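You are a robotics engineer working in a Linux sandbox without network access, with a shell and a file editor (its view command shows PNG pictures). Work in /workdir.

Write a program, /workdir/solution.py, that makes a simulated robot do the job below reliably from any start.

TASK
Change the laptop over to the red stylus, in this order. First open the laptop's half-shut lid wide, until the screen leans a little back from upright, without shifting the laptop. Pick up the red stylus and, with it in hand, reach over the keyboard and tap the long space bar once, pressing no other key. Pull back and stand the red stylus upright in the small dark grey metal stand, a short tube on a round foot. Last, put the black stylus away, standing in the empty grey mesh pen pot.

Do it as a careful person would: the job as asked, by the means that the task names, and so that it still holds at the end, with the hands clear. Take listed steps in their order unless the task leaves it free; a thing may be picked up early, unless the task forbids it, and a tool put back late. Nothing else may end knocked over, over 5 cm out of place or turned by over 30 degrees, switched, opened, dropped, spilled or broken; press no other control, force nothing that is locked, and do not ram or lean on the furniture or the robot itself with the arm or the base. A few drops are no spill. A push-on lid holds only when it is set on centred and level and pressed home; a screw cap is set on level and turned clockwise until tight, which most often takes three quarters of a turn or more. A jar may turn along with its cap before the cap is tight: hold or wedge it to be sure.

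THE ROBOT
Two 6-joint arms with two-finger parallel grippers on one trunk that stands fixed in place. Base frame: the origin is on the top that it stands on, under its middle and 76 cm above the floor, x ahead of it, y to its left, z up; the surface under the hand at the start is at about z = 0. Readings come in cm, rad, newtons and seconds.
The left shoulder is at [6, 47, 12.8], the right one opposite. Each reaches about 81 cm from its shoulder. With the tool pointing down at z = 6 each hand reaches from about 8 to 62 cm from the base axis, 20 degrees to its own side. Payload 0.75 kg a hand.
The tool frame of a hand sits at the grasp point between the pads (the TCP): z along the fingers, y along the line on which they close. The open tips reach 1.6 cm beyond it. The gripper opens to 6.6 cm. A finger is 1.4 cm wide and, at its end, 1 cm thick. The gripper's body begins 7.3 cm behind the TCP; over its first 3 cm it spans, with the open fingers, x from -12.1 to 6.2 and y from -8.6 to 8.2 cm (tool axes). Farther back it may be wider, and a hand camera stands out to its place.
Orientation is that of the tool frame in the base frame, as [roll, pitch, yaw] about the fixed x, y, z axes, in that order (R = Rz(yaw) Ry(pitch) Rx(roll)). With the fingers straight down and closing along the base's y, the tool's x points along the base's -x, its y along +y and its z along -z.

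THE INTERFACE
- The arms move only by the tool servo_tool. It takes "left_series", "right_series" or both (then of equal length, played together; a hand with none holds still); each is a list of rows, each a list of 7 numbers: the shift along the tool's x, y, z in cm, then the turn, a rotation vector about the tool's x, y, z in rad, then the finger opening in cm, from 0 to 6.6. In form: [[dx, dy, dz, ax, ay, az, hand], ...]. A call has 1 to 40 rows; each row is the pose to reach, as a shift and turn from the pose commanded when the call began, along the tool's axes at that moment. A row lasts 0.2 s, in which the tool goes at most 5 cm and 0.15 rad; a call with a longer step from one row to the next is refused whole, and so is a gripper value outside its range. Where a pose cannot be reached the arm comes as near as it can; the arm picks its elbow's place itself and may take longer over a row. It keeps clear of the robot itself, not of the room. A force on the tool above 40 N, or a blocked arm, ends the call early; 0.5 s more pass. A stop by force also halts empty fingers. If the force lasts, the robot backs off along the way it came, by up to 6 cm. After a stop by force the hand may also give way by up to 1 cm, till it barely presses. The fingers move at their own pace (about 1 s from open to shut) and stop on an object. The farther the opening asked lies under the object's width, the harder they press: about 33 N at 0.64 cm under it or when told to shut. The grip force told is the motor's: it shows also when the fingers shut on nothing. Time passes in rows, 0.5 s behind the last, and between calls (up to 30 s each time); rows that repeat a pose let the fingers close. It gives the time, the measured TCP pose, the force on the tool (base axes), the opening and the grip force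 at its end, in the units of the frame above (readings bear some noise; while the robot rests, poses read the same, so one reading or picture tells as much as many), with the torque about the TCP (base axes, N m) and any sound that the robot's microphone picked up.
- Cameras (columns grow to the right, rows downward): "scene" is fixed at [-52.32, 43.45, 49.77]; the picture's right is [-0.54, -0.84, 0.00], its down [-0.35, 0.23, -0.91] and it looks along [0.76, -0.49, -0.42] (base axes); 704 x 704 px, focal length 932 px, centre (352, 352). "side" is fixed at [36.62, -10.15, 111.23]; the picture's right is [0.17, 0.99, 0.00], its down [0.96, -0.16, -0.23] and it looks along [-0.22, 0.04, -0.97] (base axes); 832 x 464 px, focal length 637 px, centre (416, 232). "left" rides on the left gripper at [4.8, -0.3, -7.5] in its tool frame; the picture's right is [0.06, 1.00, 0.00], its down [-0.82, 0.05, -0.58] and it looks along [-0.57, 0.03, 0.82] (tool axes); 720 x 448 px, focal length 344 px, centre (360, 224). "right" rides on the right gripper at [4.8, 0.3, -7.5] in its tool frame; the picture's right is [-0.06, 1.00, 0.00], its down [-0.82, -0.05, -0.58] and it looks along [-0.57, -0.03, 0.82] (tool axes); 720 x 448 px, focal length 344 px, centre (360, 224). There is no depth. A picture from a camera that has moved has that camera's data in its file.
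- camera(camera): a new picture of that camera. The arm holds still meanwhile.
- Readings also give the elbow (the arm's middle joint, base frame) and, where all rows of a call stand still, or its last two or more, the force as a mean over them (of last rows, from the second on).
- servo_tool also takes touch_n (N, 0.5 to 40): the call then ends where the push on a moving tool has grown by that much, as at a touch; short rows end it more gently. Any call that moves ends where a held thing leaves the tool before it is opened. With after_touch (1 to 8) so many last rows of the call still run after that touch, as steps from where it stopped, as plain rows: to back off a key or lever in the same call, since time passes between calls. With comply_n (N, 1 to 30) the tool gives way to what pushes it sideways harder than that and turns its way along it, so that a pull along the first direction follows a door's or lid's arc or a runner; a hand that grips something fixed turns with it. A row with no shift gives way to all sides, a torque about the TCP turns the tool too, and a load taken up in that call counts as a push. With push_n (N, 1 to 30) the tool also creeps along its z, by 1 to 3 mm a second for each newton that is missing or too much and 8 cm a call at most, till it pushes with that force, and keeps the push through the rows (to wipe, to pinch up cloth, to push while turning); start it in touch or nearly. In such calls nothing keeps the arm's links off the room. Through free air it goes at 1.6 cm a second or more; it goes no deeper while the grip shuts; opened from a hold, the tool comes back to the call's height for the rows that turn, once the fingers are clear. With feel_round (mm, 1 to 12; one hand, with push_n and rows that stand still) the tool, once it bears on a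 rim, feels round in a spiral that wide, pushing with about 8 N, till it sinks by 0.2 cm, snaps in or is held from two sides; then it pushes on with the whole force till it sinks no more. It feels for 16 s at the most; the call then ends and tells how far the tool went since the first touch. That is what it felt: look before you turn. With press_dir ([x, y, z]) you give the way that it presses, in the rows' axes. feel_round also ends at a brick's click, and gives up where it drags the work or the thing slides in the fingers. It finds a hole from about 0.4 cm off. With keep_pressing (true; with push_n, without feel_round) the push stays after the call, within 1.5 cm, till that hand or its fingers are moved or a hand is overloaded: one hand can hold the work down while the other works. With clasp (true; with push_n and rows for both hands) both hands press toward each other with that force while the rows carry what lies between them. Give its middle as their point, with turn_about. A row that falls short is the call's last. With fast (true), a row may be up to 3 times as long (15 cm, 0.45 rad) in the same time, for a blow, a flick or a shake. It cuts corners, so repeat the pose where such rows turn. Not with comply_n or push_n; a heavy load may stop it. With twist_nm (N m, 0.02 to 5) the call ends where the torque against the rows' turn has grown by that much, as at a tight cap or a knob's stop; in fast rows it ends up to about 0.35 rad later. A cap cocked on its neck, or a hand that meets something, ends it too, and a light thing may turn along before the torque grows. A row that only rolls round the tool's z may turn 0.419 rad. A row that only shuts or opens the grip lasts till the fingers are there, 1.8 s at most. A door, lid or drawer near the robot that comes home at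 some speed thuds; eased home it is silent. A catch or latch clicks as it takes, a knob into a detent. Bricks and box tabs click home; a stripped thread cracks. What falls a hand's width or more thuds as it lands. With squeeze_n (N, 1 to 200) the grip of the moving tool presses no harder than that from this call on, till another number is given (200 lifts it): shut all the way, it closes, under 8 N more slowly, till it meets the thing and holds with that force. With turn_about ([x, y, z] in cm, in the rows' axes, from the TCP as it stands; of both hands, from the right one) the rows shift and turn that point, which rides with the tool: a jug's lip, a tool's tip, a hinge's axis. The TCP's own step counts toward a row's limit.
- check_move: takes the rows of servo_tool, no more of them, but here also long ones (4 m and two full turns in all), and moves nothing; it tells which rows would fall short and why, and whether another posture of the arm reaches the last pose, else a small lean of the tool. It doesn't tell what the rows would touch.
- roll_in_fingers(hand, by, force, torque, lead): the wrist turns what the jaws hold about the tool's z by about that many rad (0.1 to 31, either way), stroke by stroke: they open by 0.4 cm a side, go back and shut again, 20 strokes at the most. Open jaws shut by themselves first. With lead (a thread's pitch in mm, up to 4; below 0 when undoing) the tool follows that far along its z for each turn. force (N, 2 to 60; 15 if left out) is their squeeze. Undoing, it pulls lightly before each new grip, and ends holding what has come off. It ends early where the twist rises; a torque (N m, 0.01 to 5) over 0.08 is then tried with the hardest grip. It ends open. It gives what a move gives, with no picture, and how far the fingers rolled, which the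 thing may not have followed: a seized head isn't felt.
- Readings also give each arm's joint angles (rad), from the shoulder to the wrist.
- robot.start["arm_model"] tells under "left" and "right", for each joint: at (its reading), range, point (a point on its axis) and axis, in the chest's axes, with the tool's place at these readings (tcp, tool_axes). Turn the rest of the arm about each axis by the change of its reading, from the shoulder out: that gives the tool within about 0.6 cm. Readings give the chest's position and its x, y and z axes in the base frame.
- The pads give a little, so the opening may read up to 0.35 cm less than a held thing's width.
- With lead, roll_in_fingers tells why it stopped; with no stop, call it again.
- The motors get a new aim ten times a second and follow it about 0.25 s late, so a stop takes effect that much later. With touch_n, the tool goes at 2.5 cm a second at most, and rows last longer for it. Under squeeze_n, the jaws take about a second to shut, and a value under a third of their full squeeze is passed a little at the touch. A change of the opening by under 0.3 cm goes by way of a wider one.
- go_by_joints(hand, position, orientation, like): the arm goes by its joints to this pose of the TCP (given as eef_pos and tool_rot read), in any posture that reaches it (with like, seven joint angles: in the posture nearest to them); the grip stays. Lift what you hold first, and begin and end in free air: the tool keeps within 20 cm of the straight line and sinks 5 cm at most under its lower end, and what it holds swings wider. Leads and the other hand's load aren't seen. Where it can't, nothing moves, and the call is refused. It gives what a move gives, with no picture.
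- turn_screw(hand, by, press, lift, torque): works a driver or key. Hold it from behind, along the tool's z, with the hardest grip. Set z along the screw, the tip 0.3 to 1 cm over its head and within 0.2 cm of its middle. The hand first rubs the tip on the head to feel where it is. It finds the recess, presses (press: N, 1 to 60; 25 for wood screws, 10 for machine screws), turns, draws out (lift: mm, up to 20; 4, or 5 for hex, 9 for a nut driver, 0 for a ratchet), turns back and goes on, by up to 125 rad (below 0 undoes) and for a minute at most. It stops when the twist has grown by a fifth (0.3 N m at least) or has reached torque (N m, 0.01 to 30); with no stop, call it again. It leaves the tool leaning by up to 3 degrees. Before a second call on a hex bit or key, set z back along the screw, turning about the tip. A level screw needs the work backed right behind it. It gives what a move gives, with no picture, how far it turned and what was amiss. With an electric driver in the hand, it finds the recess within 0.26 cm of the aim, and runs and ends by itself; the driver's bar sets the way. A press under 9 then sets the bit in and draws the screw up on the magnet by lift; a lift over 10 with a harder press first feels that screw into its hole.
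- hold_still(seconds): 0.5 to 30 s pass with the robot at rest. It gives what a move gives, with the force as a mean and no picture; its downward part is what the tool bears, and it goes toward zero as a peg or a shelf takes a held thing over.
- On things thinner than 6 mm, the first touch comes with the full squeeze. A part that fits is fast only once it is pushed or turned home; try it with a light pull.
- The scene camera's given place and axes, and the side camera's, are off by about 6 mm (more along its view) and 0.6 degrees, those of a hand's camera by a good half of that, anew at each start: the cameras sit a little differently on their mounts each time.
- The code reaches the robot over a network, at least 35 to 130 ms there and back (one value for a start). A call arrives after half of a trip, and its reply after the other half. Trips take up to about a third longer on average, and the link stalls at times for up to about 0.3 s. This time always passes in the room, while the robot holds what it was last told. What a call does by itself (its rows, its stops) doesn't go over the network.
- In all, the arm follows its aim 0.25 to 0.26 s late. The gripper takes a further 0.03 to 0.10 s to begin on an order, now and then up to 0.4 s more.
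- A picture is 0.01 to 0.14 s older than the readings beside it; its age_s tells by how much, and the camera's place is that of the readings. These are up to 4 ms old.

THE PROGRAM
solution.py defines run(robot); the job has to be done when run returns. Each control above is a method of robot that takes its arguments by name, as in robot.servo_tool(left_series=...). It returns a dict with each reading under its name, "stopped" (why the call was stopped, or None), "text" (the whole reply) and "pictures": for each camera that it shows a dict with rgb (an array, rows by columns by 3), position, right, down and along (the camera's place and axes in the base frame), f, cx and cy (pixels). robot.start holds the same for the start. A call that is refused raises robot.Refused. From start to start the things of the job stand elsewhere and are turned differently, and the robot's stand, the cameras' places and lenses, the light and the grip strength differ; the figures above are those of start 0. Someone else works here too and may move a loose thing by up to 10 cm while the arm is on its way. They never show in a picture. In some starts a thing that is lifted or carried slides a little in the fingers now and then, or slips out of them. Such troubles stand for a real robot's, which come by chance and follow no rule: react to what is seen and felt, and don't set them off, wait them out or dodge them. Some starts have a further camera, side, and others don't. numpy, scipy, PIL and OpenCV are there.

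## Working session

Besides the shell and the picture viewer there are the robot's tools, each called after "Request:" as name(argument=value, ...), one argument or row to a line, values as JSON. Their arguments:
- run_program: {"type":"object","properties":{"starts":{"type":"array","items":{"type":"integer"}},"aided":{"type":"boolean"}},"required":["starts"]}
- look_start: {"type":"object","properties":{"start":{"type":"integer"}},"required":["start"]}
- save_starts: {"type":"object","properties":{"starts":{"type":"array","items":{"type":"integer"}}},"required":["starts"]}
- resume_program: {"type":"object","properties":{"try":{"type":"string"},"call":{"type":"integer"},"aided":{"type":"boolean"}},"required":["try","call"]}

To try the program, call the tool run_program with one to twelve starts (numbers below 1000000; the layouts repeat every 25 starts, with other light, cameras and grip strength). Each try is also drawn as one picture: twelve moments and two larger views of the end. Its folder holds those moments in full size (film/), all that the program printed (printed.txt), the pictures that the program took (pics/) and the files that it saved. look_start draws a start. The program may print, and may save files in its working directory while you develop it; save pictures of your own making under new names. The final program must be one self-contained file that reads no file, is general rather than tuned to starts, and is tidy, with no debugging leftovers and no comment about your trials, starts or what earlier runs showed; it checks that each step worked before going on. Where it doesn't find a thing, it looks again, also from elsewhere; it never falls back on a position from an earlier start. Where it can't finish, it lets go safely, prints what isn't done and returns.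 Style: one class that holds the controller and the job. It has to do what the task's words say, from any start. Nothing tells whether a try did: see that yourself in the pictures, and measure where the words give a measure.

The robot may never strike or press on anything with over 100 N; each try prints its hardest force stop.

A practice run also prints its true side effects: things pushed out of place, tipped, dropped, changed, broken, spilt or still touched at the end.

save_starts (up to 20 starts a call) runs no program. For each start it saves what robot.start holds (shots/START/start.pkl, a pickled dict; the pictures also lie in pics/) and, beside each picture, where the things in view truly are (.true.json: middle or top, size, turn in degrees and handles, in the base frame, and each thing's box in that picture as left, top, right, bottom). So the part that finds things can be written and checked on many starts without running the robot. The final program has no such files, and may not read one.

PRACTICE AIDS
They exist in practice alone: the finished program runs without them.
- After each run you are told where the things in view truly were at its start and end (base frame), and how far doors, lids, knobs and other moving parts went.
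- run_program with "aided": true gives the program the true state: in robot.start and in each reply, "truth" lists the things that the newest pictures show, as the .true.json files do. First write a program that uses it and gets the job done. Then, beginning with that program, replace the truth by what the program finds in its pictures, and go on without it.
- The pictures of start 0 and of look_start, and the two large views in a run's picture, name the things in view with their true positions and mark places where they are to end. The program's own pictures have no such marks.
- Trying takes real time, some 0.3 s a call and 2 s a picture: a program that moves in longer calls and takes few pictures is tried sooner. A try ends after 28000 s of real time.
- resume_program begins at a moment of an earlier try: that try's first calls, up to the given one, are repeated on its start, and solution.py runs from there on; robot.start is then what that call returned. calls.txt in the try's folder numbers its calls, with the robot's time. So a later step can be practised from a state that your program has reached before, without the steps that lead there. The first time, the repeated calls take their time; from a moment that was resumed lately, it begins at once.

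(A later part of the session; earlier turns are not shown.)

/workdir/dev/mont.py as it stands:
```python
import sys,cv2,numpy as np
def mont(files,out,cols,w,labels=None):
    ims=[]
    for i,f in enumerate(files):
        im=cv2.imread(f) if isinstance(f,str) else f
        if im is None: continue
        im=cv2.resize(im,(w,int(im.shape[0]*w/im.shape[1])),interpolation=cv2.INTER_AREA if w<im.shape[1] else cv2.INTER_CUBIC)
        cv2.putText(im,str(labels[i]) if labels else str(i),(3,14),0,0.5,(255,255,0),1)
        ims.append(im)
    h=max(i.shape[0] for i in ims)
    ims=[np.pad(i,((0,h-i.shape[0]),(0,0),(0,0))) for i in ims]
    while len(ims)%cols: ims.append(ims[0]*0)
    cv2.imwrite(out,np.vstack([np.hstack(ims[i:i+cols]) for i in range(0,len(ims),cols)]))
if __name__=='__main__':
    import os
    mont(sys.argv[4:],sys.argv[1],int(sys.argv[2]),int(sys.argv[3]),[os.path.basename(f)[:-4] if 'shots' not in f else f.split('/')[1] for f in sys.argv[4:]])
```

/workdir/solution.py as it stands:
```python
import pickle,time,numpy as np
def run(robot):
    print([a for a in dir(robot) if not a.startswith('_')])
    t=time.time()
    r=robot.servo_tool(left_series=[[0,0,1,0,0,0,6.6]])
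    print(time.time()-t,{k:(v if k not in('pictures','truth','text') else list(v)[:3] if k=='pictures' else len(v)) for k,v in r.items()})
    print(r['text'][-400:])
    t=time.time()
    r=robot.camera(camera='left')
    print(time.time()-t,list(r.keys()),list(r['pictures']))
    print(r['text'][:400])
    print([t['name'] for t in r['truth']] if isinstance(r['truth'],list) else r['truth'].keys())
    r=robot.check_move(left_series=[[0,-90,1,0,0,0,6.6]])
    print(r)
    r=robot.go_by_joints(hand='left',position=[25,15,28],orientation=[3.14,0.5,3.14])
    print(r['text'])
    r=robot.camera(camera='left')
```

Request:
run_program(
  starts=[1],
  aided=true,
)

```text
start 1: the program ran to its end; ended at 2 s after 5 calls; force stops 0; side effects: none; picture: runs/003_start1/film.png
truly, at the start (base frame, cm): laptop lid middle [47.2, 10.2, 7.8], turned to 35.0 degrees (shut 0.0, open 105.0); stylus middle [15.9, 0.5, 0.5], turned -138.0 degrees; space bar middle [44.5, 12.3, 1.1], slid to -0.0 (shut 0.0, open 0.1); stylus stand top [16.7, -14.6, 0.8], turned -138.0 degrees; stylus middle [15.8, 16.8, 0.5], turned -135.0 degrees; pens top [46.1, -13.1, 0.4], turned -97.0 degrees; stylus stand middle [16.7, -14.6, 2.5], turned -138.0 degrees; pen pot middle [46.1, -13.1, 4.9], turned -97.0 degrees; trackpad middle [38.5, 9.4, 0.8], slid to -0.0 (shut 0.0, open 0.1); fn key middle [43.8, 19.9, 1.1], slid to -0.0 (shut 0.0, open 0.1); left ctrl key middle [43.6, 22.3, 1.1], slid to -0.0 (shut 0.0, open 0.1); left alt key middle [44.0, 18.0, 1.1], slid to -0.0 (shut 0.0, open 0.1); left shift key middle [45.6, 21.8, 1.1], slid to -0.0 (shut 0.0, open 0.1); letter z key middle [45.9, 18.7, 1.1], slid to -0.0 (shut 0.0, open 0.1); letter x key middle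 [46.0, 16.8, 1.1], slid to -0.0 (shut 0.0, open 0.1); computer mouse middle [17.5, -26.0, 1.9], turned 6.0 degrees
truly, at the end (base frame, cm): laptop lid middle [47.2, 10.2, 7.8], turned to 35.0 degrees (shut 0.0, open 105.0); stylus middle [15.9, 0.5, 0.5], turned -138.0 degrees; space bar middle [44.5, 12.3, 1.1], slid to -0.0 (shut 0.0, open 0.1); stylus stand top [16.7, -14.6, 0.8], turned -138.0 degrees; stylus middle [15.8, 16.8, 0.5], turned -135.0 degrees; pens top [46.1, -13.1, 0.4], turned -97.0 degrees; trackpad middle [38.5, 9.4, 0.8], slid to -0.0 (shut 0.0, open 0.1); left alt key middle [44.0, 18.0, 1.1], slid to -0.0 (shut 0.0, open 0.1); fn key middle [43.8, 19.9, 1.1], slid to -0.0 (shut 0.0, open 0.1); left ctrl key middle [43.6, 22.3, 1.1], slid to -0.0 (shut 0.0, open 0.1); letter x key middle [46.0, 16.8, 1.1], slid to -0.0 (shut 0.0, open 0.1); letter z key middle [45.9, 18.7, 1.1], slid to -0.0 (shut 0.0, open 0.1); letter c key middle [46.2, 14.9, 1.1], slid to -0.0 (shut 0.0, open 0.1); stylus stand middle [16.7, -14.6, 2.5], turned -138.0 degrees; letter v key middle [46.4, 13.0, 1.1], slid to -0.0 (shut 0.0, open 0.1); left shift key middle [45.6, 21.8, 1.1], slid to -0.0 (shut 0.0, open 0.1)
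truly, parts that move: laptop lid turns from 0 (shut) to 105 (open) degrees: 35 at the start, 35 to 35 on the way, 35 at the end; space bar slides from 0 (shut) to 1 (open) mm: -0 at the start, -0 to -0 on the way, -0 at the end; trackpad slides from 0 (shut) to 1 (open) mm: -0 at the start, -0 to -0 on the way, -0 at the end; fn key slides from 0 (shut) to 1 (open) mm: -0 at the start, -0 to -0 on the way, -0 at the end; left ctrl key slides from 0 (shut) to 1 (open) mm: -0 at the start, -0 to -0 on the way, -0 at the end; left alt key slides from 0 (shut) to 1 (open) mm: -0 at the start, -0 to -0 on the way, -0 at the end; left shift key slides from 0 (shut) to 1 (open) mm: -0 at the start, -0 to -0 on the way, -0 at the end; letter z key slides from 0 (shut) to 1 (open) mm: -0 at the start, -0 to -0 on the way, -0 at the end
entre': [15.8, 16.8, 0.5], 'size': [12.2, 1.4, 0.9], 'yaw': -135.0, 'tilt': 3, 'foot_top_z': [0.0, 1.0]}, {'name': 'pens', 'top': [46.1, -13.1, 0.4], 'size': [5.5, 5.5], 'yaw': -97.0}, {'name': 'stylus stand', 'centre': [16.7, -14.6, 2.5], 'size': [4.8, 4.8, 5.0], 'yaw': -138.0, 'tilt': 0, 'foot_top_z': [0.0, 5.0]}, {'name': 'trackpad', 'centre': [38.5, 9.4, 0.8], 'handles': [[38.5, 9.4, 1.0]], 'moves': 'slides', 'axis': [0.03, 0.0, -1.0], 'now': -0.0, 'shut_open': [0.0, 0.1]}, {'name': 'fn key', 'centre': [43.8, 19.9, 1.1], 'handles': [[43.8, 19.9, 1.1]], 'moves': 'slides', 'axis': [0.03, 0.0, -1.0], 'now': -0.0, 'shut_open': [0.0, 0.1]}, {'name': 'left alt key', 'centre': [44.0, 18.0, 1.1], 'handles': [[44.0, 18.0, 1.1]], 'moves': 'slides', 'axis': [0.03, 0.0, -1.0], 'now': -0.0, 'shut_open': [0.0, 0.1]}, {'name': 'left ctrl key', 'centre': [43.6, 22.3, 1.1], 'handles': [[43.6, 22.3, 1.1]], 'moves': 'slides', 'axis': [0.03, 0.0, -1.0], 'now': -0.0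, 'shut_open': [0.0, 0.1]}, {'name': 'pen pot', 'centre': [46.1, -13.1, 4.9], 'size': [8.0, 8.0, 9.8], 'yaw': -97.0, 'tilt': 0, 'foot_top_z': [0.0, 9.8]}, {'name': 'left shift key', 'centre': [45.6, 21.8, 1.1], 'handles': [[45.6, 21.8, 1.2]], 'moves': 'slides', 'axis': [0.03, 0.0, -1.0], 'now': -0.0, 'shut_open': [0.0, 0.1]}, {'name': 'letter z key', 'centre': [45.9, 18.7, 1.1], 'handles': [[45.9, 18.7, 1.2]], 'moves': 'slides', 'axis': [0.03, 0.0, -1.0], 'now': -0.0, 'shut_open': [0.0, 0.1]}, {'name': 'letter x key', 'centre': [46.0, 16.8, 1.1], 'handles': [[46.0, 16.8, 1.2]], 'moves': 'slides', 'axis': [0.03, 0.0, -1.0], 'now': -0.0, 'shut_open': [0.0, 0.1]}, {'name': 'letter c key', 'centre': [46.2, 14.9, 1.1], 'handles': [[46.2, 14.9, 1.2]], 'moves': 'slides', 'axis': [0.03, 0.0, -1.0], 'now': -0.0, 'shut_open': [0.0, 0.1]}], 'pictures': {}}
clock: 2.3
left_eef_pos: [25.15, 14.61, 26.91]
left_tool_rot: [3.103, 0.48, 3.128]
left_ft_force: [4.5, -14.7, 7.9]
left_torque: [0.2, 0.19, 0.11]
left_width: 6.59
left_grasp_force: 0.1
left_joint angles: [1.279, -0.049, 0.0, 1.567, -0.469, 1.513, 1.274]
left_elbow: [7.49, 42.76, 43.13]
right_eef_pos: [27.13, -10.47, 32.98]
right_tool_rot: [-3.131, -0.007, -3.141]
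right_ft_force: [1.2, 1.6, 1.7]
right_torque: [-0.03, -0.08, -0.06]
right_width: 6.61
right_grasp_force: 0.0
right_joint angles: [1.045, 0.353, 0.0, 0.733, 0.002, 2.07, 1.045]
right_elbow: [13.93, -32.78, 39.09]
chest position: [-0.02, 0.01, 12.8]
chest axes: [[1.0, 0.0, 0.0], [0.0, 1.0, 0.0], [0.0, 0.0, 1.0]]
```

```bash
cd /workdir; ls -R runs/003_start1 | head -40; cat runs/003_start1/calls.txt; cut -c1-600 runs/003_start1/printed.txt | head -40
```

```text
runs/003_start1:
calls.txt
film
film.png
pics
printed.txt
solution.py

runs/003_start1/film:
00_0s.png
01_0s.png
02_0s.png
03_0s.png
04_0s.png
05_0s.png
06_2s.png
07_2s.png
08_2s.png
09_2s.png
10_2s.png
11_2s.png

runs/003_start1/pics:
000_left.json
000_left.png
000_right.json
000_right.png
000_scene.json
000_scene.png
000_side.json
000_side.png
002_left.json
002_left.png
005_left.json
005_left.png
1 0.8 s servo_tool
2 0.9 s camera
3 1.0 s check_move
4 2.3 s go_by_joints
5 2.4 s camera
['Refused', 'start']
0.7787361145019531 {'stopped': None, 'text': 740, 'clock': 0.8, 'left_eef_pos': [29.99, 18.9, 31.76], 'left_tool_rot': [3.126, -0.015, 3.14], 'left_ft_force': [10.0, -12.3, 11.9], 'left_torque': [0.21, 0.32, 0.0], 'left_width': 6.59, 'left_grasp_force': 0.1, 'left_joint angles': [0.862, 0.103, 0.0, 1.138, 0.003, 1.923, 0.862], 'left_elbow': [11.91, 40.2, 41.64], 'right_eef_pos': [27.13, -10.47, 32.98], 'right_tool_rot': [-3.131, -0.007, -3.141], 'right_ft_force': [1.4, 3.3, 2.9], 'right_torque': [0.02, -0.11, -0.07], 'right_width': 6.61, 'right_grasp_force': 0.1, 'right_joint angles': [1.045, 
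: [-3.131, -0.007, -3.141]
right_ft_force: [1.4, 3.3, 2.9]
right_torque: [0.02, -0.11, -0.07]
right_width: 6.61
right_grasp_force: 0.1
right_joint angles: [1.045, 0.353, 0.0, 0.733, 0.002, 2.07, 1.045]
right_elbow: [13.93, -32.78, 39.09]
left joints allow a turn about the tool's z of: [3.84, -2.094]
chest position: [-0.02, 0.01, 12.8]
chest axes: [[1.0, 0.0, 0.0], [0.0, 1.0, 0.0], [0.0, 0.0, 1.0]]
0.928800106048584 ['stopped', 'text', 'taken', 'truth', 'pictures'] ['left']
taken
['laptop lid', 'stylus', 'space bar', 'stylus stand', 'stylus', 'pens', 'stylus stand', 'trackpad', 'fn key', 'left alt key', 'left ctrl key', 'pen pot', 'left shift key', 'letter z key', 'letter x key', 'letter c key']
{'stopped': None, 'text': 'left hand would fall short: row 1 (row 1: joint 5 at its end (1 is at the shoulder); short by 78.9 cm and 0.0 rad; no clear posture reaches the last pose from here)', 'left hand would fall short': 'row 1 (row 1: joint 5 at its end (1 is at the shoulder); short by 78.9 cm and 0.0 rad; no clear posture reaches the last pose from here)', 'truth': [{'name': 'laptop lid', 'centre': [47.2, 10.2, 7.8], 'handles': [[37.7, 9.4, 13.9]], 'moves': 'turns', 'axis': [-0.09, 1.0, 0.0], 'pivot': [56.0, 11.0, 0.9], 'now': 35.0, 'shut_open': [0.0, 105.0]}, {'name': 'stylus', 'centre':
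clock: 2.3
left_eef_pos: [25.15, 14.61, 26.91]
left_tool_rot: [3.103, 0.48, 3.128]
left_ft_force: [4.5, -14.7, 7.9]
left_torque: [0.2, 0.19, 0.11]
left_width: 6.59
left_grasp_force: 0.1
left_joint angles: [1.279, -0.049, 0.0, 1.567, -0.469, 1.513, 1.274]
left_elbow: [7.49, 42.76, 43.13]
right_eef_pos: [27.13, -10.47, 32.98]
right_tool_rot: [-3.131, -0.007, -3.141]
right_ft_force: [1.2, 1.6, 1.7]
right_torque: [-0.03, -0.08, -0.06]
right_width: 6.61
right_grasp_force: 0.0
right_joint angles: [1.045, 0.353, 0.0, 0.733, 0.002, 2.07, 1.045]
right_elbow: [13.93, -32.78, 39.09]
chest position: [-0.02, 0.01, 12.8]
chest axes: [[1.0, 0.0, 0.0], [0.0, 1.0, 0.0], [0.0, 0.0, 1.0]]
```

View /workdir/runs/003_start1/film.png

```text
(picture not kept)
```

```bash
cd /workdir; cat > dev/kin.py <<'E'
import numpy as np, pickle, os, time
from scipy.spatial.transform import Rotation as Ro
def Rz(a): c,s=np.cos(a),np.sin(a); return np.array([[c,-s,0],[s,c,0],[0,0,1.]])
def Ry(a): c,s=np.cos(a),np.sin(a); return np.array([[c,0,s],[0,1,0],[-s,0,c]])
def Rx(a): c,s=np.cos(a),np.sin(a); return np.array([[1,0,0],[0,c,-s],[0,s,c]])
def pose(R,p):
    T=np.eye(4);T[:3,:3]=R;T[:3,3]=p;return T
def inv(T): return pose(T[:3,:3].T,-T[:3,:3].T@T[:3,3])
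LO=np.array([-3.054,-1.815,0.035,-3.054,-1.832,-3.054]);HI=np.array([3.054,1.2217,3.106,3.054,2.199,3.054])
SH={'left':np.array([6,47,12.8]),'right':np.array([6,-47,12.8])}
SG={'left':-1,'right':1}
def fk(h,q):
    s=SG[h];R=Rz(s*q[0])@Ry(q[1]);e=SH[h]+R@[5.955,0,30];R=R@Ry(q[2])@Rz(s*q[3]);w=e+R@[0,0,30];R=R@Ry(q[4])@Rz(s*q[5])
    return pose(R,w+R@[0,0,20])
def ik(h,T):
    s=SG[h];w=T[:3,3]-20*T[:3,2]-SH[h];a=np.arctan2(w[1],w[0]);r=np.hypot(w[0],w[1]);d=np.linalg.norm(w);L=np.hypot(5.955,30);o=np.arctan2(5.955,30)
    c=(d*d-L*L-900)/(2*L*30)
    if abs(c)>1: return []
    b=np.arccos(c);q1=np.arctan2(r,w[2])-np.arctan2(30*np.sin(b),L+30*np.cos(b))-o;q2=b+o
    M=(Rz(a)@Ry(q1+q2)).T@T[:3,:3];out=[]
    for f in (1,-1):
        q4=f*np.arccos(np.clip(M[2,2],-1,1));q3=np.arctan2(f*M[1,2],f*M[0,2]);q5=np.arctan2(f*M[2,1],-f*M[2,0])
        q=np.array([s*a,q1,q2,s*q3,q4,s*q5])
        if (q>LO).all() and (q<HI).all(): out.append(q)
    return out
def tool(p,yaw=0,tilt=0,roll=0):
    "fingers down, -x side toward yaw; tilt>0 swings the fingers toward yaw (deg)"
    return pose(Rz(np.radians(yaw))@Ry(np.pi-np.radians(tilt))@Rz(np.radians(roll)),p)
def reading(r,h): return pose(Ro.from_euler('xyz',r[h+'_tool_rot']).as_matrix(),r[h+'_eef_pos'])
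def joints(r,h): return np.delete(r[h+'_joint angles'],2)
def campose(p): return pose(np.array([p['right'],p['down'],p['along']]).T,p['position'])
E
cat > dev/t1.py <<'E'
def run(robot):
    log=[]
    print(os.getcwd())
    def go(h,T):
        q=ik(h,T)
        if not q: print('no ik',h,T[:3,3]);return None
        try: r=robot.go_by_joints(hand=h,position=T[:3,3].tolist(),orientation=Ro.from_matrix(T[:3,:3]).as_euler('xyz').tolist(),like=np.insert(q[0],2,0).tolist())
        except robot.Refused as e: print('refused',h,T[:3,3],e);return None
        if r['stopped']: print(r['stopped'])
        r=robot.hold_still(seconds=0.5)
        return r
    def shot(h,T,cams=None):
        r=go(h,T)
        if r is None: return
        for c in cams or [h]:
            p=robot.camera(camera=c)
            log.append(dict(hand=h,cam=c,T=T,r={k:v for k,v in r.items() if k not in('text','pictures')},pic=p['pictures'][c],truth=p.get('truth')))
    go('right',tool([25,-35,33],40))
    for p,y,t in [([22,25,33],0,0),([20,20,33],-45,0),([20,20,33],-90,0),([22,22,30],-90,-20),([25,15,30],-135,0),([25,20,28],180,10),([20,25,28],0,-25),([20,15,20],-45,0),([16,17,12],45,0),([16,17,6],45,0),([12,13,8],45,30),([16,17,12],-45,0),([16,17,12],-135,0),([20,21,10],-135,30),([20,15,25],-60,30),([22,12,22],0,10),([15,35,28],0,0),([25,35,33],-30,0)]:
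        shot('left',tool(p,y,t))
    for p,y,t in [([22,-25,33],0,0),([20,-20,33],45,0),([20,-20,33],90,0),([22,-22,30],90,-20),([25,-15,30],135,0),([25,-20,28],0,-25),([20,-15,20],45,0),([17,-15,14],90,0),([17,-15,12],90,-30),([17,-2,12],42,0),([15,-1,6],42,20),([42,-15,20],30,0),([46,-13,18],60,-25),([30,-10,25],60,40),([25,-12,25],90,80)]:
        shot('right',tool(p,y,t))
    go('left',tool([27,14,25],0,0))
    shot('right',tool([27,-10,33],90,60),['right','scene','side'])
    go('left',tool([27,14,25],-90,0))
    shot('right',tool([27,-10,33],90,60),['right','scene','side'])
    pickle.dump(log,open('log.pkl','wb'))
E
cat dev/kin.py dev/t1.py > solution.py; python3 -c "
import sys;sys.path.insert(0,'dev')
from kin import *
d=pickle.load(open('shots/1/start.pkl','rb'))
for h in SH: print(fk(h,joints(d,h))[:3,3],d[h+'_eef_pos'],ik(h,reading(d,h)),joints(d,h)); print(inv(reading(d,h))@campose(d['pictures'][h]))
"
```

```text
[29.85651385 19.09158963 33.06799008] [29.88, 19.06, 33.06] [array([8.62680280e-01, 1.03939253e-01, 1.09003769e+00, 1.79751190e-03,
       1.95641875e+00, 8.61736831e-01])] [0.862 0.103 1.091 0.003 1.957 0.862]
[[ 6.01254987e-02 -8.17629632e-01 -5.72585763e-01  4.88175399e+00]
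 [ 9.98217241e-01  4.96177164e-02  3.39223579e-02 -3.55931204e-01]
 [ 7.03420646e-04 -5.73668900e-01  8.19114521e-01 -7.46811830e+00]
 [ 0.00000000e+00  0.00000000e+00  0.00000000e+00  1.00000000e+00]]
[ 27.11432398 -10.44559703  32.87438533] [27.14, -10.48, 32.99] [array([ 1.04653031e+00,  3.52429901e-01,  7.29526154e-01, -1.11823421e-03,
        2.07130856e+00,  1.04538029e+00])] [1.047 0.353 0.733 0.    2.07  1.045]
[[-5.98508287e-02 -8.18017275e-01 -5.72076444e-01  4.77749419e+00]
 [ 9.98232682e-01 -4.84599272e-02 -3.52584054e-02  2.53069439e-01]
 [ 1.12722134e-03 -5.73116082e-01  8.19469314e-01 -7.52930974e+00]
 [ 0.00000000e+00  0.00000000e+00  0.00000000e+00  1.00000000e+00]]
```

Request:
run_program(
  starts=[1,26],
)

```text
start 1: the program ran to its end; ended at 101 s after 112 calls; force stops 0; side effects: none; picture: runs/004_start1/film.png
truly, at the start (base frame, cm): laptop lid middle [47.2, 10.2, 7.8], turned to 35.0 degrees (shut 0.0, open 105.0); stylus middle [15.9, 0.5, 0.5], turned -138.0 degrees; space bar middle [44.5, 12.3, 1.1], slid to -0.0 (shut 0.0, open 0.1); stylus stand top [16.7, -14.6, 0.8], turned -138.0 degrees; stylus middle [15.8, 16.8, 0.5], turned -135.0 degrees; pens top [46.1, -13.1, 0.4], turned -97.0 degrees; stylus stand middle [16.7, -14.6, 2.5], turned -138.0 degrees; pen pot middle [46.1, -13.1, 4.9], turned -97.0 degrees; trackpad middle [38.5, 9.4, 0.8], slid to -0.0 (shut 0.0, open 0.1); fn key middle [43.8, 19.9, 1.1], slid to -0.0 (shut 0.0, open 0.1); left ctrl key middle [43.6, 22.3, 1.1], slid to -0.0 (shut 0.0, open 0.1); left alt key middle [44.0, 18.0, 1.1], slid to -0.0 (shut 0.0, open 0.1); left shift key middle [45.6, 21.8, 1.1], slid to -0.0 (shut 0.0, open 0.1); letter z key middle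 [45.9, 18.7, 1.1], slid to -0.0 (shut 0.0, open 0.1); letter x key middle [46.0, 16.8, 1.1], slid to -0.0 (shut 0.0, open 0.1); computer mouse middle [17.5, -26.0, 1.9], turned 6.0 degrees
truly, at the end (base frame, cm): laptop lid middle [47.2, 10.2, 7.8], turned to 35.0 degrees (shut 0.0, open 105.0); stylus middle [15.9, 0.5, 0.5], turned -138.0 degrees; space bar middle [44.5, 12.3, 1.1], slid to -0.0 (shut 0.0, open 0.1); stylus stand top [16.7, -14.6, 0.8], turned -138.0 degrees; stylus middle [15.8, 16.8, 0.5], turned -135.0 degrees; pens top [46.1, -13.1, 0.4], turned -97.0 degrees; trackpad middle [38.5, 9.4, 0.8], slid to -0.0 (shut 0.0, open 0.1); left alt key middle [44.0, 18.0, 1.1], slid to -0.0 (shut 0.0, open 0.1); fn key middle [43.8, 19.9, 1.1], slid to -0.0 (shut 0.0, open 0.1); left ctrl key middle [43.6, 22.3, 1.1], slid to -0.0 (shut 0.0, open 0.1); letter c key middle [46.2, 14.9, 1.1], slid to -0.0 (shut 0.0, open 0.1); letter x key middle [46.0, 16.8, 1.1], slid to -0.0 (shut 0.0, open 0.1); letter v key middle [46.4, 13.0, 1.1], slid to -0.0 (shut 0.0, open 0.1); letter z key middle [45.9, 18.7, 1.1], slid to -0.0 (shut 0.0, open 0.1); right alt key middle [45.0, 6.6, 1.1], slid to -0.0 (shut 0.0, open 0.1); letter b key middle [46.5, 11.1, 1.1], slid to -0.0 (shut 0.0, open 0.1)
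truly, parts that move: laptop lid turns from 0 (shut) to 105 (open) degrees: 35 at the start, 35 to 35 on the way, 35 at the end; space bar slides from 0 (shut) to 1 (open) mm: -0 at the start, -0 to -0 on the way, -0 at the end; trackpad slides from 0 (shut) to 1 (open) mm: -0 at the start, -0 to -0 on the way, -0 at the end; fn key slides from 0 (shut) to 1 (open) mm: -0 at the start, -0 to -0 on the way, -0 at the end; left ctrl key slides from 0 (shut) to 1 (open) mm: -0 at the start, -0 to -0 on the way, -0 at the end; left alt key slides from 0 (shut) to 1 (open) mm: -0 at the start, -0 to -0 on the way, -0 at the end; left shift key slides from 0 (shut) to 1 (open) mm: -0 at the start, -0 to -0 on the way, -0 at the end; letter z key slides from 0 (shut) to 1 (open) mm: -0 at the start, -0 to -0 on the way, -0 at the end
/workdir/runs/004_start1
no ik right [ 46. -13.  18.]

start 26: the program ran to its end; ended at 102 s after 112 calls; force stops 0; side effects: none; picture: runs/004_start26/film.png
truly, at the start (base frame, cm): laptop lid middle [47.2, 10.2, 7.8], turned to 35.0 degrees (shut 0.0, open 105.0); stylus middle [15.9, 0.5, 0.5], turned -138.0 degrees; space bar middle [44.5, 12.3, 1.1], slid to -0.0 (shut 0.0, open 0.1); stylus stand top [16.7, -14.6, 0.8], turned -138.0 degrees; stylus middle [15.8, 16.8, 0.5], turned -135.0 degrees; pens top [46.1, -13.1, 0.4], turned -97.0 degrees; stylus stand middle [16.7, -14.6, 2.5], turned -138.0 degrees; pen pot middle [46.1, -13.1, 4.9], turned -97.0 degrees; trackpad middle [38.5, 9.4, 0.8], slid to -0.0 (shut 0.0, open 0.1); computer mouse middle [17.5, -26.0, 1.9], turned 6.0 degrees; left alt key middle [44.0, 18.0, 1.1], slid to -0.0 (shut 0.0, open 0.1); right arrow key middle [45.3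, -2.9, 1.1], slid to -0.0 (shut 0.0, open 0.1); fn key middle [43.8, 19.9, 1.1], slid to -0.0 (shut 0.0, open 0.1); down arrow key middle [45.2, -1.0, 1.1], slid to -0.0 (shut 0.0, open 0.1); left ctrl key middle [43.6, 22.3, 1.1], slid to -0.0 (shut 0.0, open 0.1); right alt key middle [45.0, 6.6, 1.1], slid to -0.0 (shut 0.0, open 0.1)
truly, at the end (base frame, cm): laptop lid middle [47.2, 10.2, 7.8], turned to 35.0 degrees (shut 0.0, open 105.0); stylus middle [15.9, 0.5, 0.5], turned -138.0 degrees; space bar middle [44.5, 12.3, 1.1], slid to -0.0 (shut 0.0, open 0.1); stylus stand top [16.7, -14.6, 0.8], turned -138.0 degrees; stylus middle [15.8, 16.8, 0.5], turned -135.0 degrees; pens top [46.1, -13.1, 0.4], turned -97.0 degrees; trackpad middle [38.5, 9.4, 0.8], slid to -0.0 (shut 0.0, open 0.1); left alt key middle [44.0, 18.0, 1.1], slid to -0.0 (shut 0.0, open 0.1); fn key middle [43.8, 19.9, 1.1], slid to -0.0 (shut 0.0, open 0.1); left ctrl key middle [43.6, 22.3, 1.1], slid to -0.0 (shut 0.0, open 0.1); right alt key middle [45.0, 6.6, 1.1], slid to -0.0 (shut 0.0, open 0.1); letter b key middle [46.5, 11.1, 1.1], slid to -0.0 (shut 0.0, open 0.1); left shift key middle [45.6, 21.8, 1.1], slid to -0.0 (shut 0.0, open 0.1); laptop middle [45.0, 10.0, 0.7], turned -85.0 degrees; menu key middle [45.1, 4.7, 1.1], slid to -0.0 (shut 0.0, open 0.1); letter m key middle [46.9, 7.3, 1.1], slid to -0.0 (shut 0.0, open 0.1)
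truly, parts that move: laptop lid turns from 0 (shut) to 105 (open) degrees: 35 at the start, 35 to 35 on the way, 35 at the end; space bar slides from 0 (shut) to 1 (open) mm: -0 at the start, -0 to -0 on the way, -0 at the end; trackpad slides from 0 (shut) to 1 (open) mm: -0 at the start, -0 to -0 on the way, -0 at the end; left alt key slides from 0 (shut) to 1 (open) mm: -0 at the start, -0 to -0 on the way, -0 at the end; right arrow key slides from 0 (shut) to 1 (open) mm: -0 at the start, -0 to -0 on the way, -0 at the end; fn key slides from 0 (shut) to 1 (open) mm: -0 at the start, -0 to -0 on the way, -0 at the end; down arrow key slides from 0 (shut) to 1 (open) mm: -0 at the start, -0 to -0 on the way, -0 at the end; left ctrl key slides from 0 (shut) to 1 (open) mm: -0 at the start, -0 to -0 on the way, -0 at the end
/workdir/runs/004_start26
no ik right [ 46. -13.  18.]
```

```bash
cd /workdir; python3 - <<'E'
import sys;sys.path.insert(0,'dev')
from mont import *
import pickle
L=pickle.load(open('runs/004_start1/log.pkl','rb'))
ims=[l['pic']['rgb'][:,:,::-1].copy() for l in L]
print(len(ims))
k=[0,2,3,6,7,8,9,10,11,13,18,20,24,25,26,27,28,29]
mont([ims[i] for i in k],'/tmp/a.png',3,560,k)
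mont([ims[i] for i in (32,35)],'/tmp/b.png',2,800,[32,35])
E
```

```text
38
```

View /tmp/a.png

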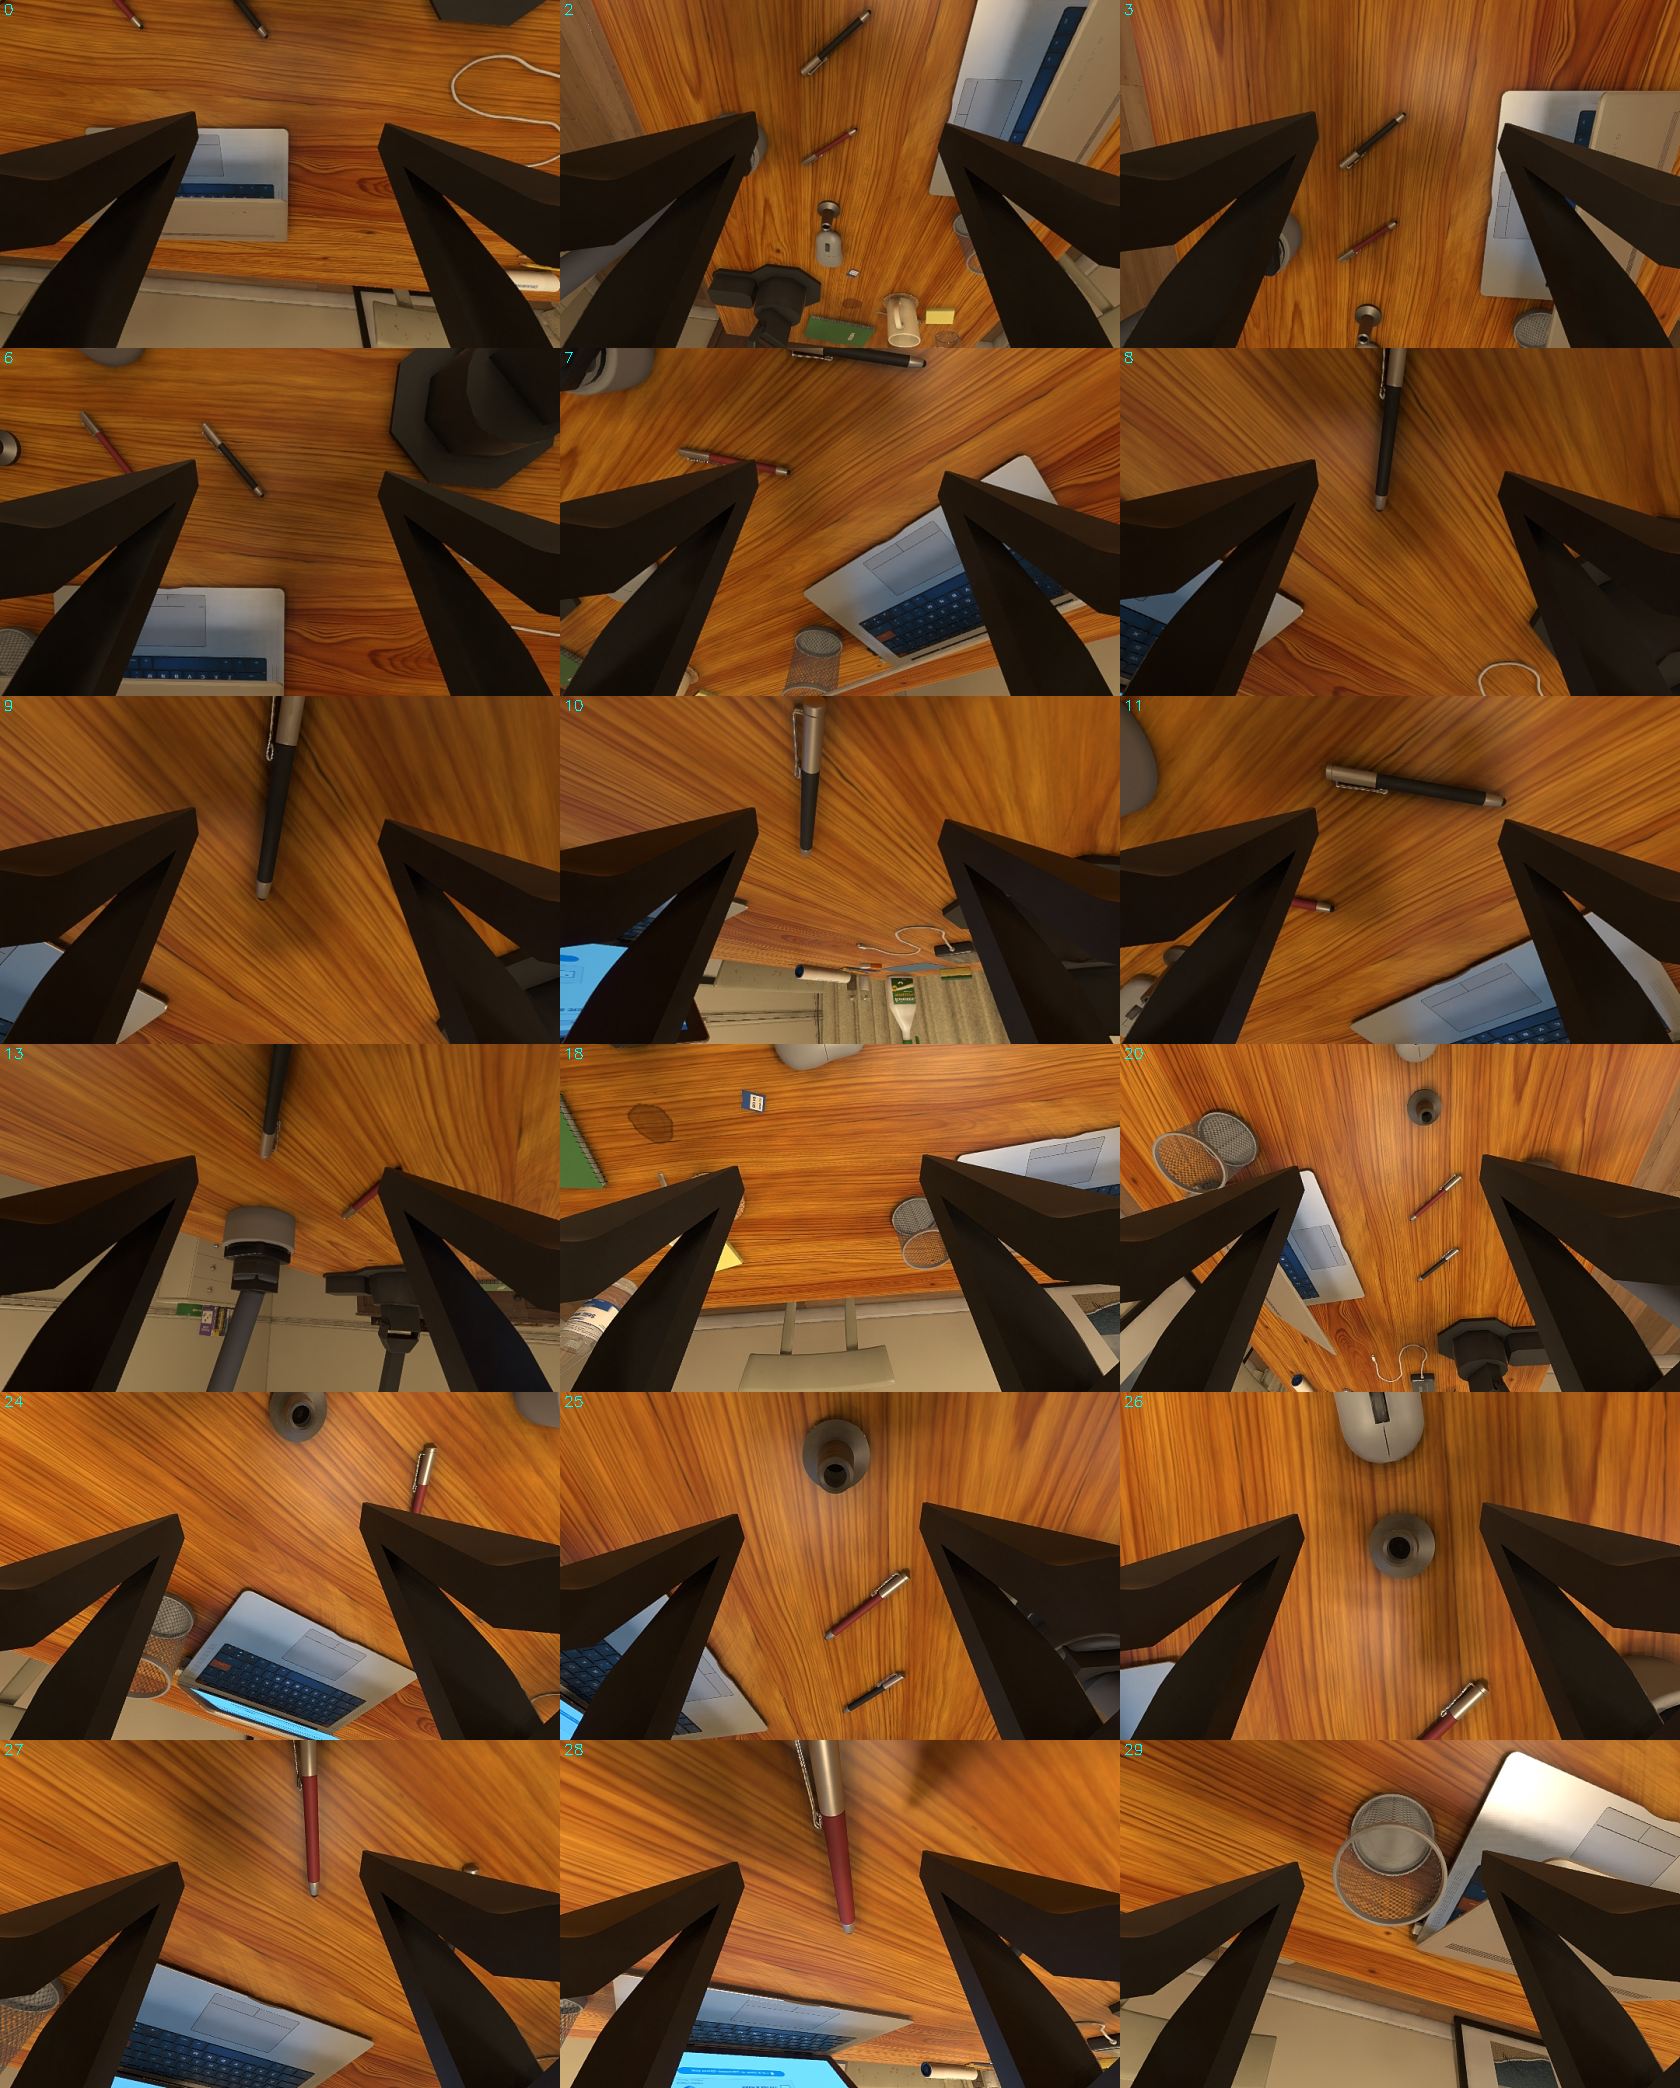

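View /tmp/b.png

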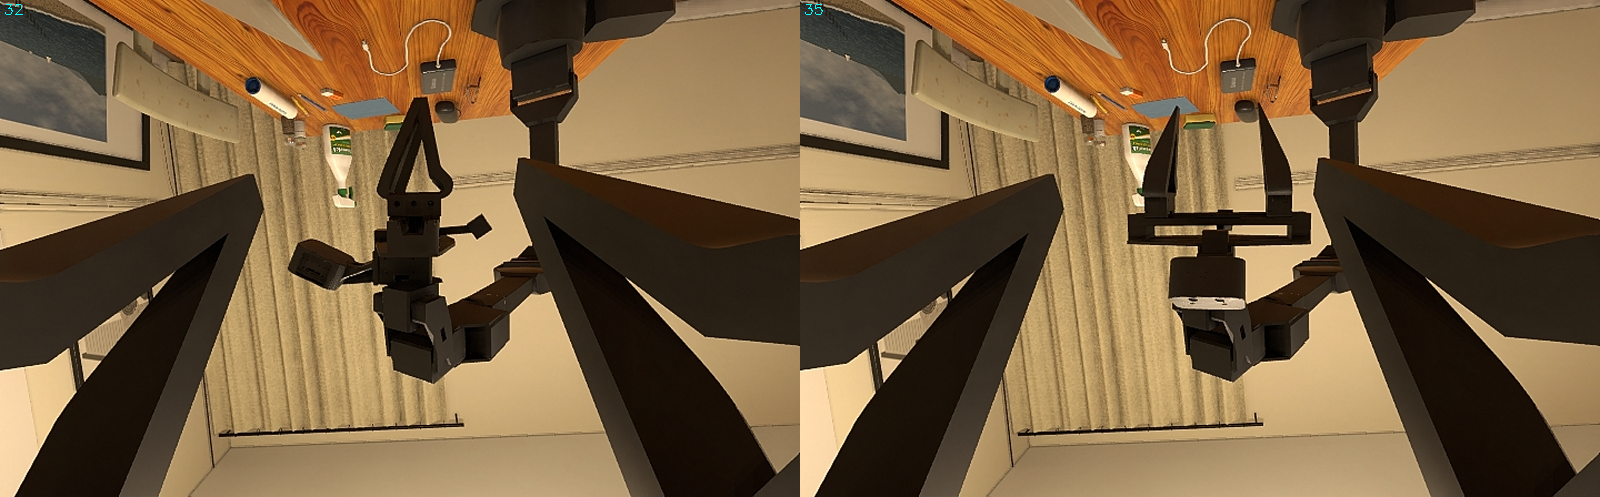

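```bash
cd /workdir; cat > dev/vis.py <<'E'
import sys;sys.path.insert(0,'/workdir/dev')
from kin import *
import cv2
np.set_printoptions(precision=2,suppress=True,linewidth=170)
def K(p): return np.array([[p['f'],0,p['cx']],[0,p['f'],p['cy']],[0,0,1]])
def planeH(p,C,z=0):
    W=inv(C);return K(p)@np.c_[W[:3,0],W[:3,1],W[:3,2]*z+W[:3,3]]
def ortho(p,C,x0,y0,nx,ny,res,z=0,img=None):
    "column = x, row = y"
    H=planeH(p,C,z)@np.array([[res,0,x0],[0,res,y0],[0,0,1]])
    return cv2.warpPerspective(p['rgb'] if img is None else img,H,(nx,ny),flags=cv2.INTER_LINEAR|cv2.WARP_INVERSE_MAP)
E
python3 - <<'E'
import sys;sys.path.insert(0,'dev')
from vis import *
L=pickle.load(open('runs/004_start1/log.pkl','rb'))
def crop(i,x0,y0,x1,y1,k): return cv2.resize(L[i]['pic']['rgb'][y0:y1,x0:x1,::-1],None,fx=k,fy=k,interpolation=cv2.INTER_CUBIC)
a=crop(11,250,70,520,160,4);b=np.hstack([crop(26,300,150,435,250,4),crop(25,290,30,425,130,4)])
c=crop(32,250,80,460,310,3)
im=np.vstack([a,b]);im=np.hstack([im,np.pad(c,((0,70),(0,0),(0,0)))])
cv2.imwrite('/tmp/a.png',im)
for i in (0,2,8,9,10,18,24,30): 
    l=L[i];d=inv(l['T'])@reading(l['r'],l['hand']);print(i,reading(l['r'],l['hand'])[:3,3]-l['T'][:3,3],np.degrees(Ro.from_matrix(d[:3,:3]).as_rotvec()),joints(l['r'],l['hand'])-ik(l['hand'],l['T'])[0],l['r'][l['hand']+'_ft_force'])
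E
```

```text
0 [ 0.28 -0.32 -0.68] [-1.29  1.03 -0.08] [-0.    0.03  0.    0.    0.   -0.  ] [7.2, -9.2, 10.0]
2 [ 0.06  0.1  -0.4 ] [ 0.21  0.8  -0.3 ] [ 0.    0.    0.01 -0.   -0.    0.  ] [-2.4, 5.0, -4.8]
8 [ 0.12  0.08 -0.87] [-1.7  -0.92 -0.02] [-0.01  0.03 -0.    0.    0.01 -0.  ] [4.9, -12.3, 1.0]
9 [0.07 0.03 0.05] [-0.26 -0.17 -0.13] [-0.    0.   -0.    0.    0.01 -0.  ] [1.4, -2.1, 6.3]
10 [ 0.01  0.36 -0.4 ] [-0.81 -0.25  0.24] [-0.    0.    0.01  0.01 -0.   -0.  ] [1.8, 14.1, -1.5]
18 [-0.1  -0.18 -0.31] [0.61 0.52 0.09] [-0.   -0.    0.01  0.    0.   -0.  ] [-3.7, -7.5, -7.4]
24 [ 0.16  0.09 -1.11] [0.49 1.89 0.27] [-0.    0.03 -0.    0.    0.   -0.  ] [5.6, 11.6, 3.0]
30 [ 0.29  0.14 -1.4 ] [-0.    2.3   0.25] [-0.    0.03 -0.   -0.    0.01  0.  ] [7.9, 8.8, 3.1]
```

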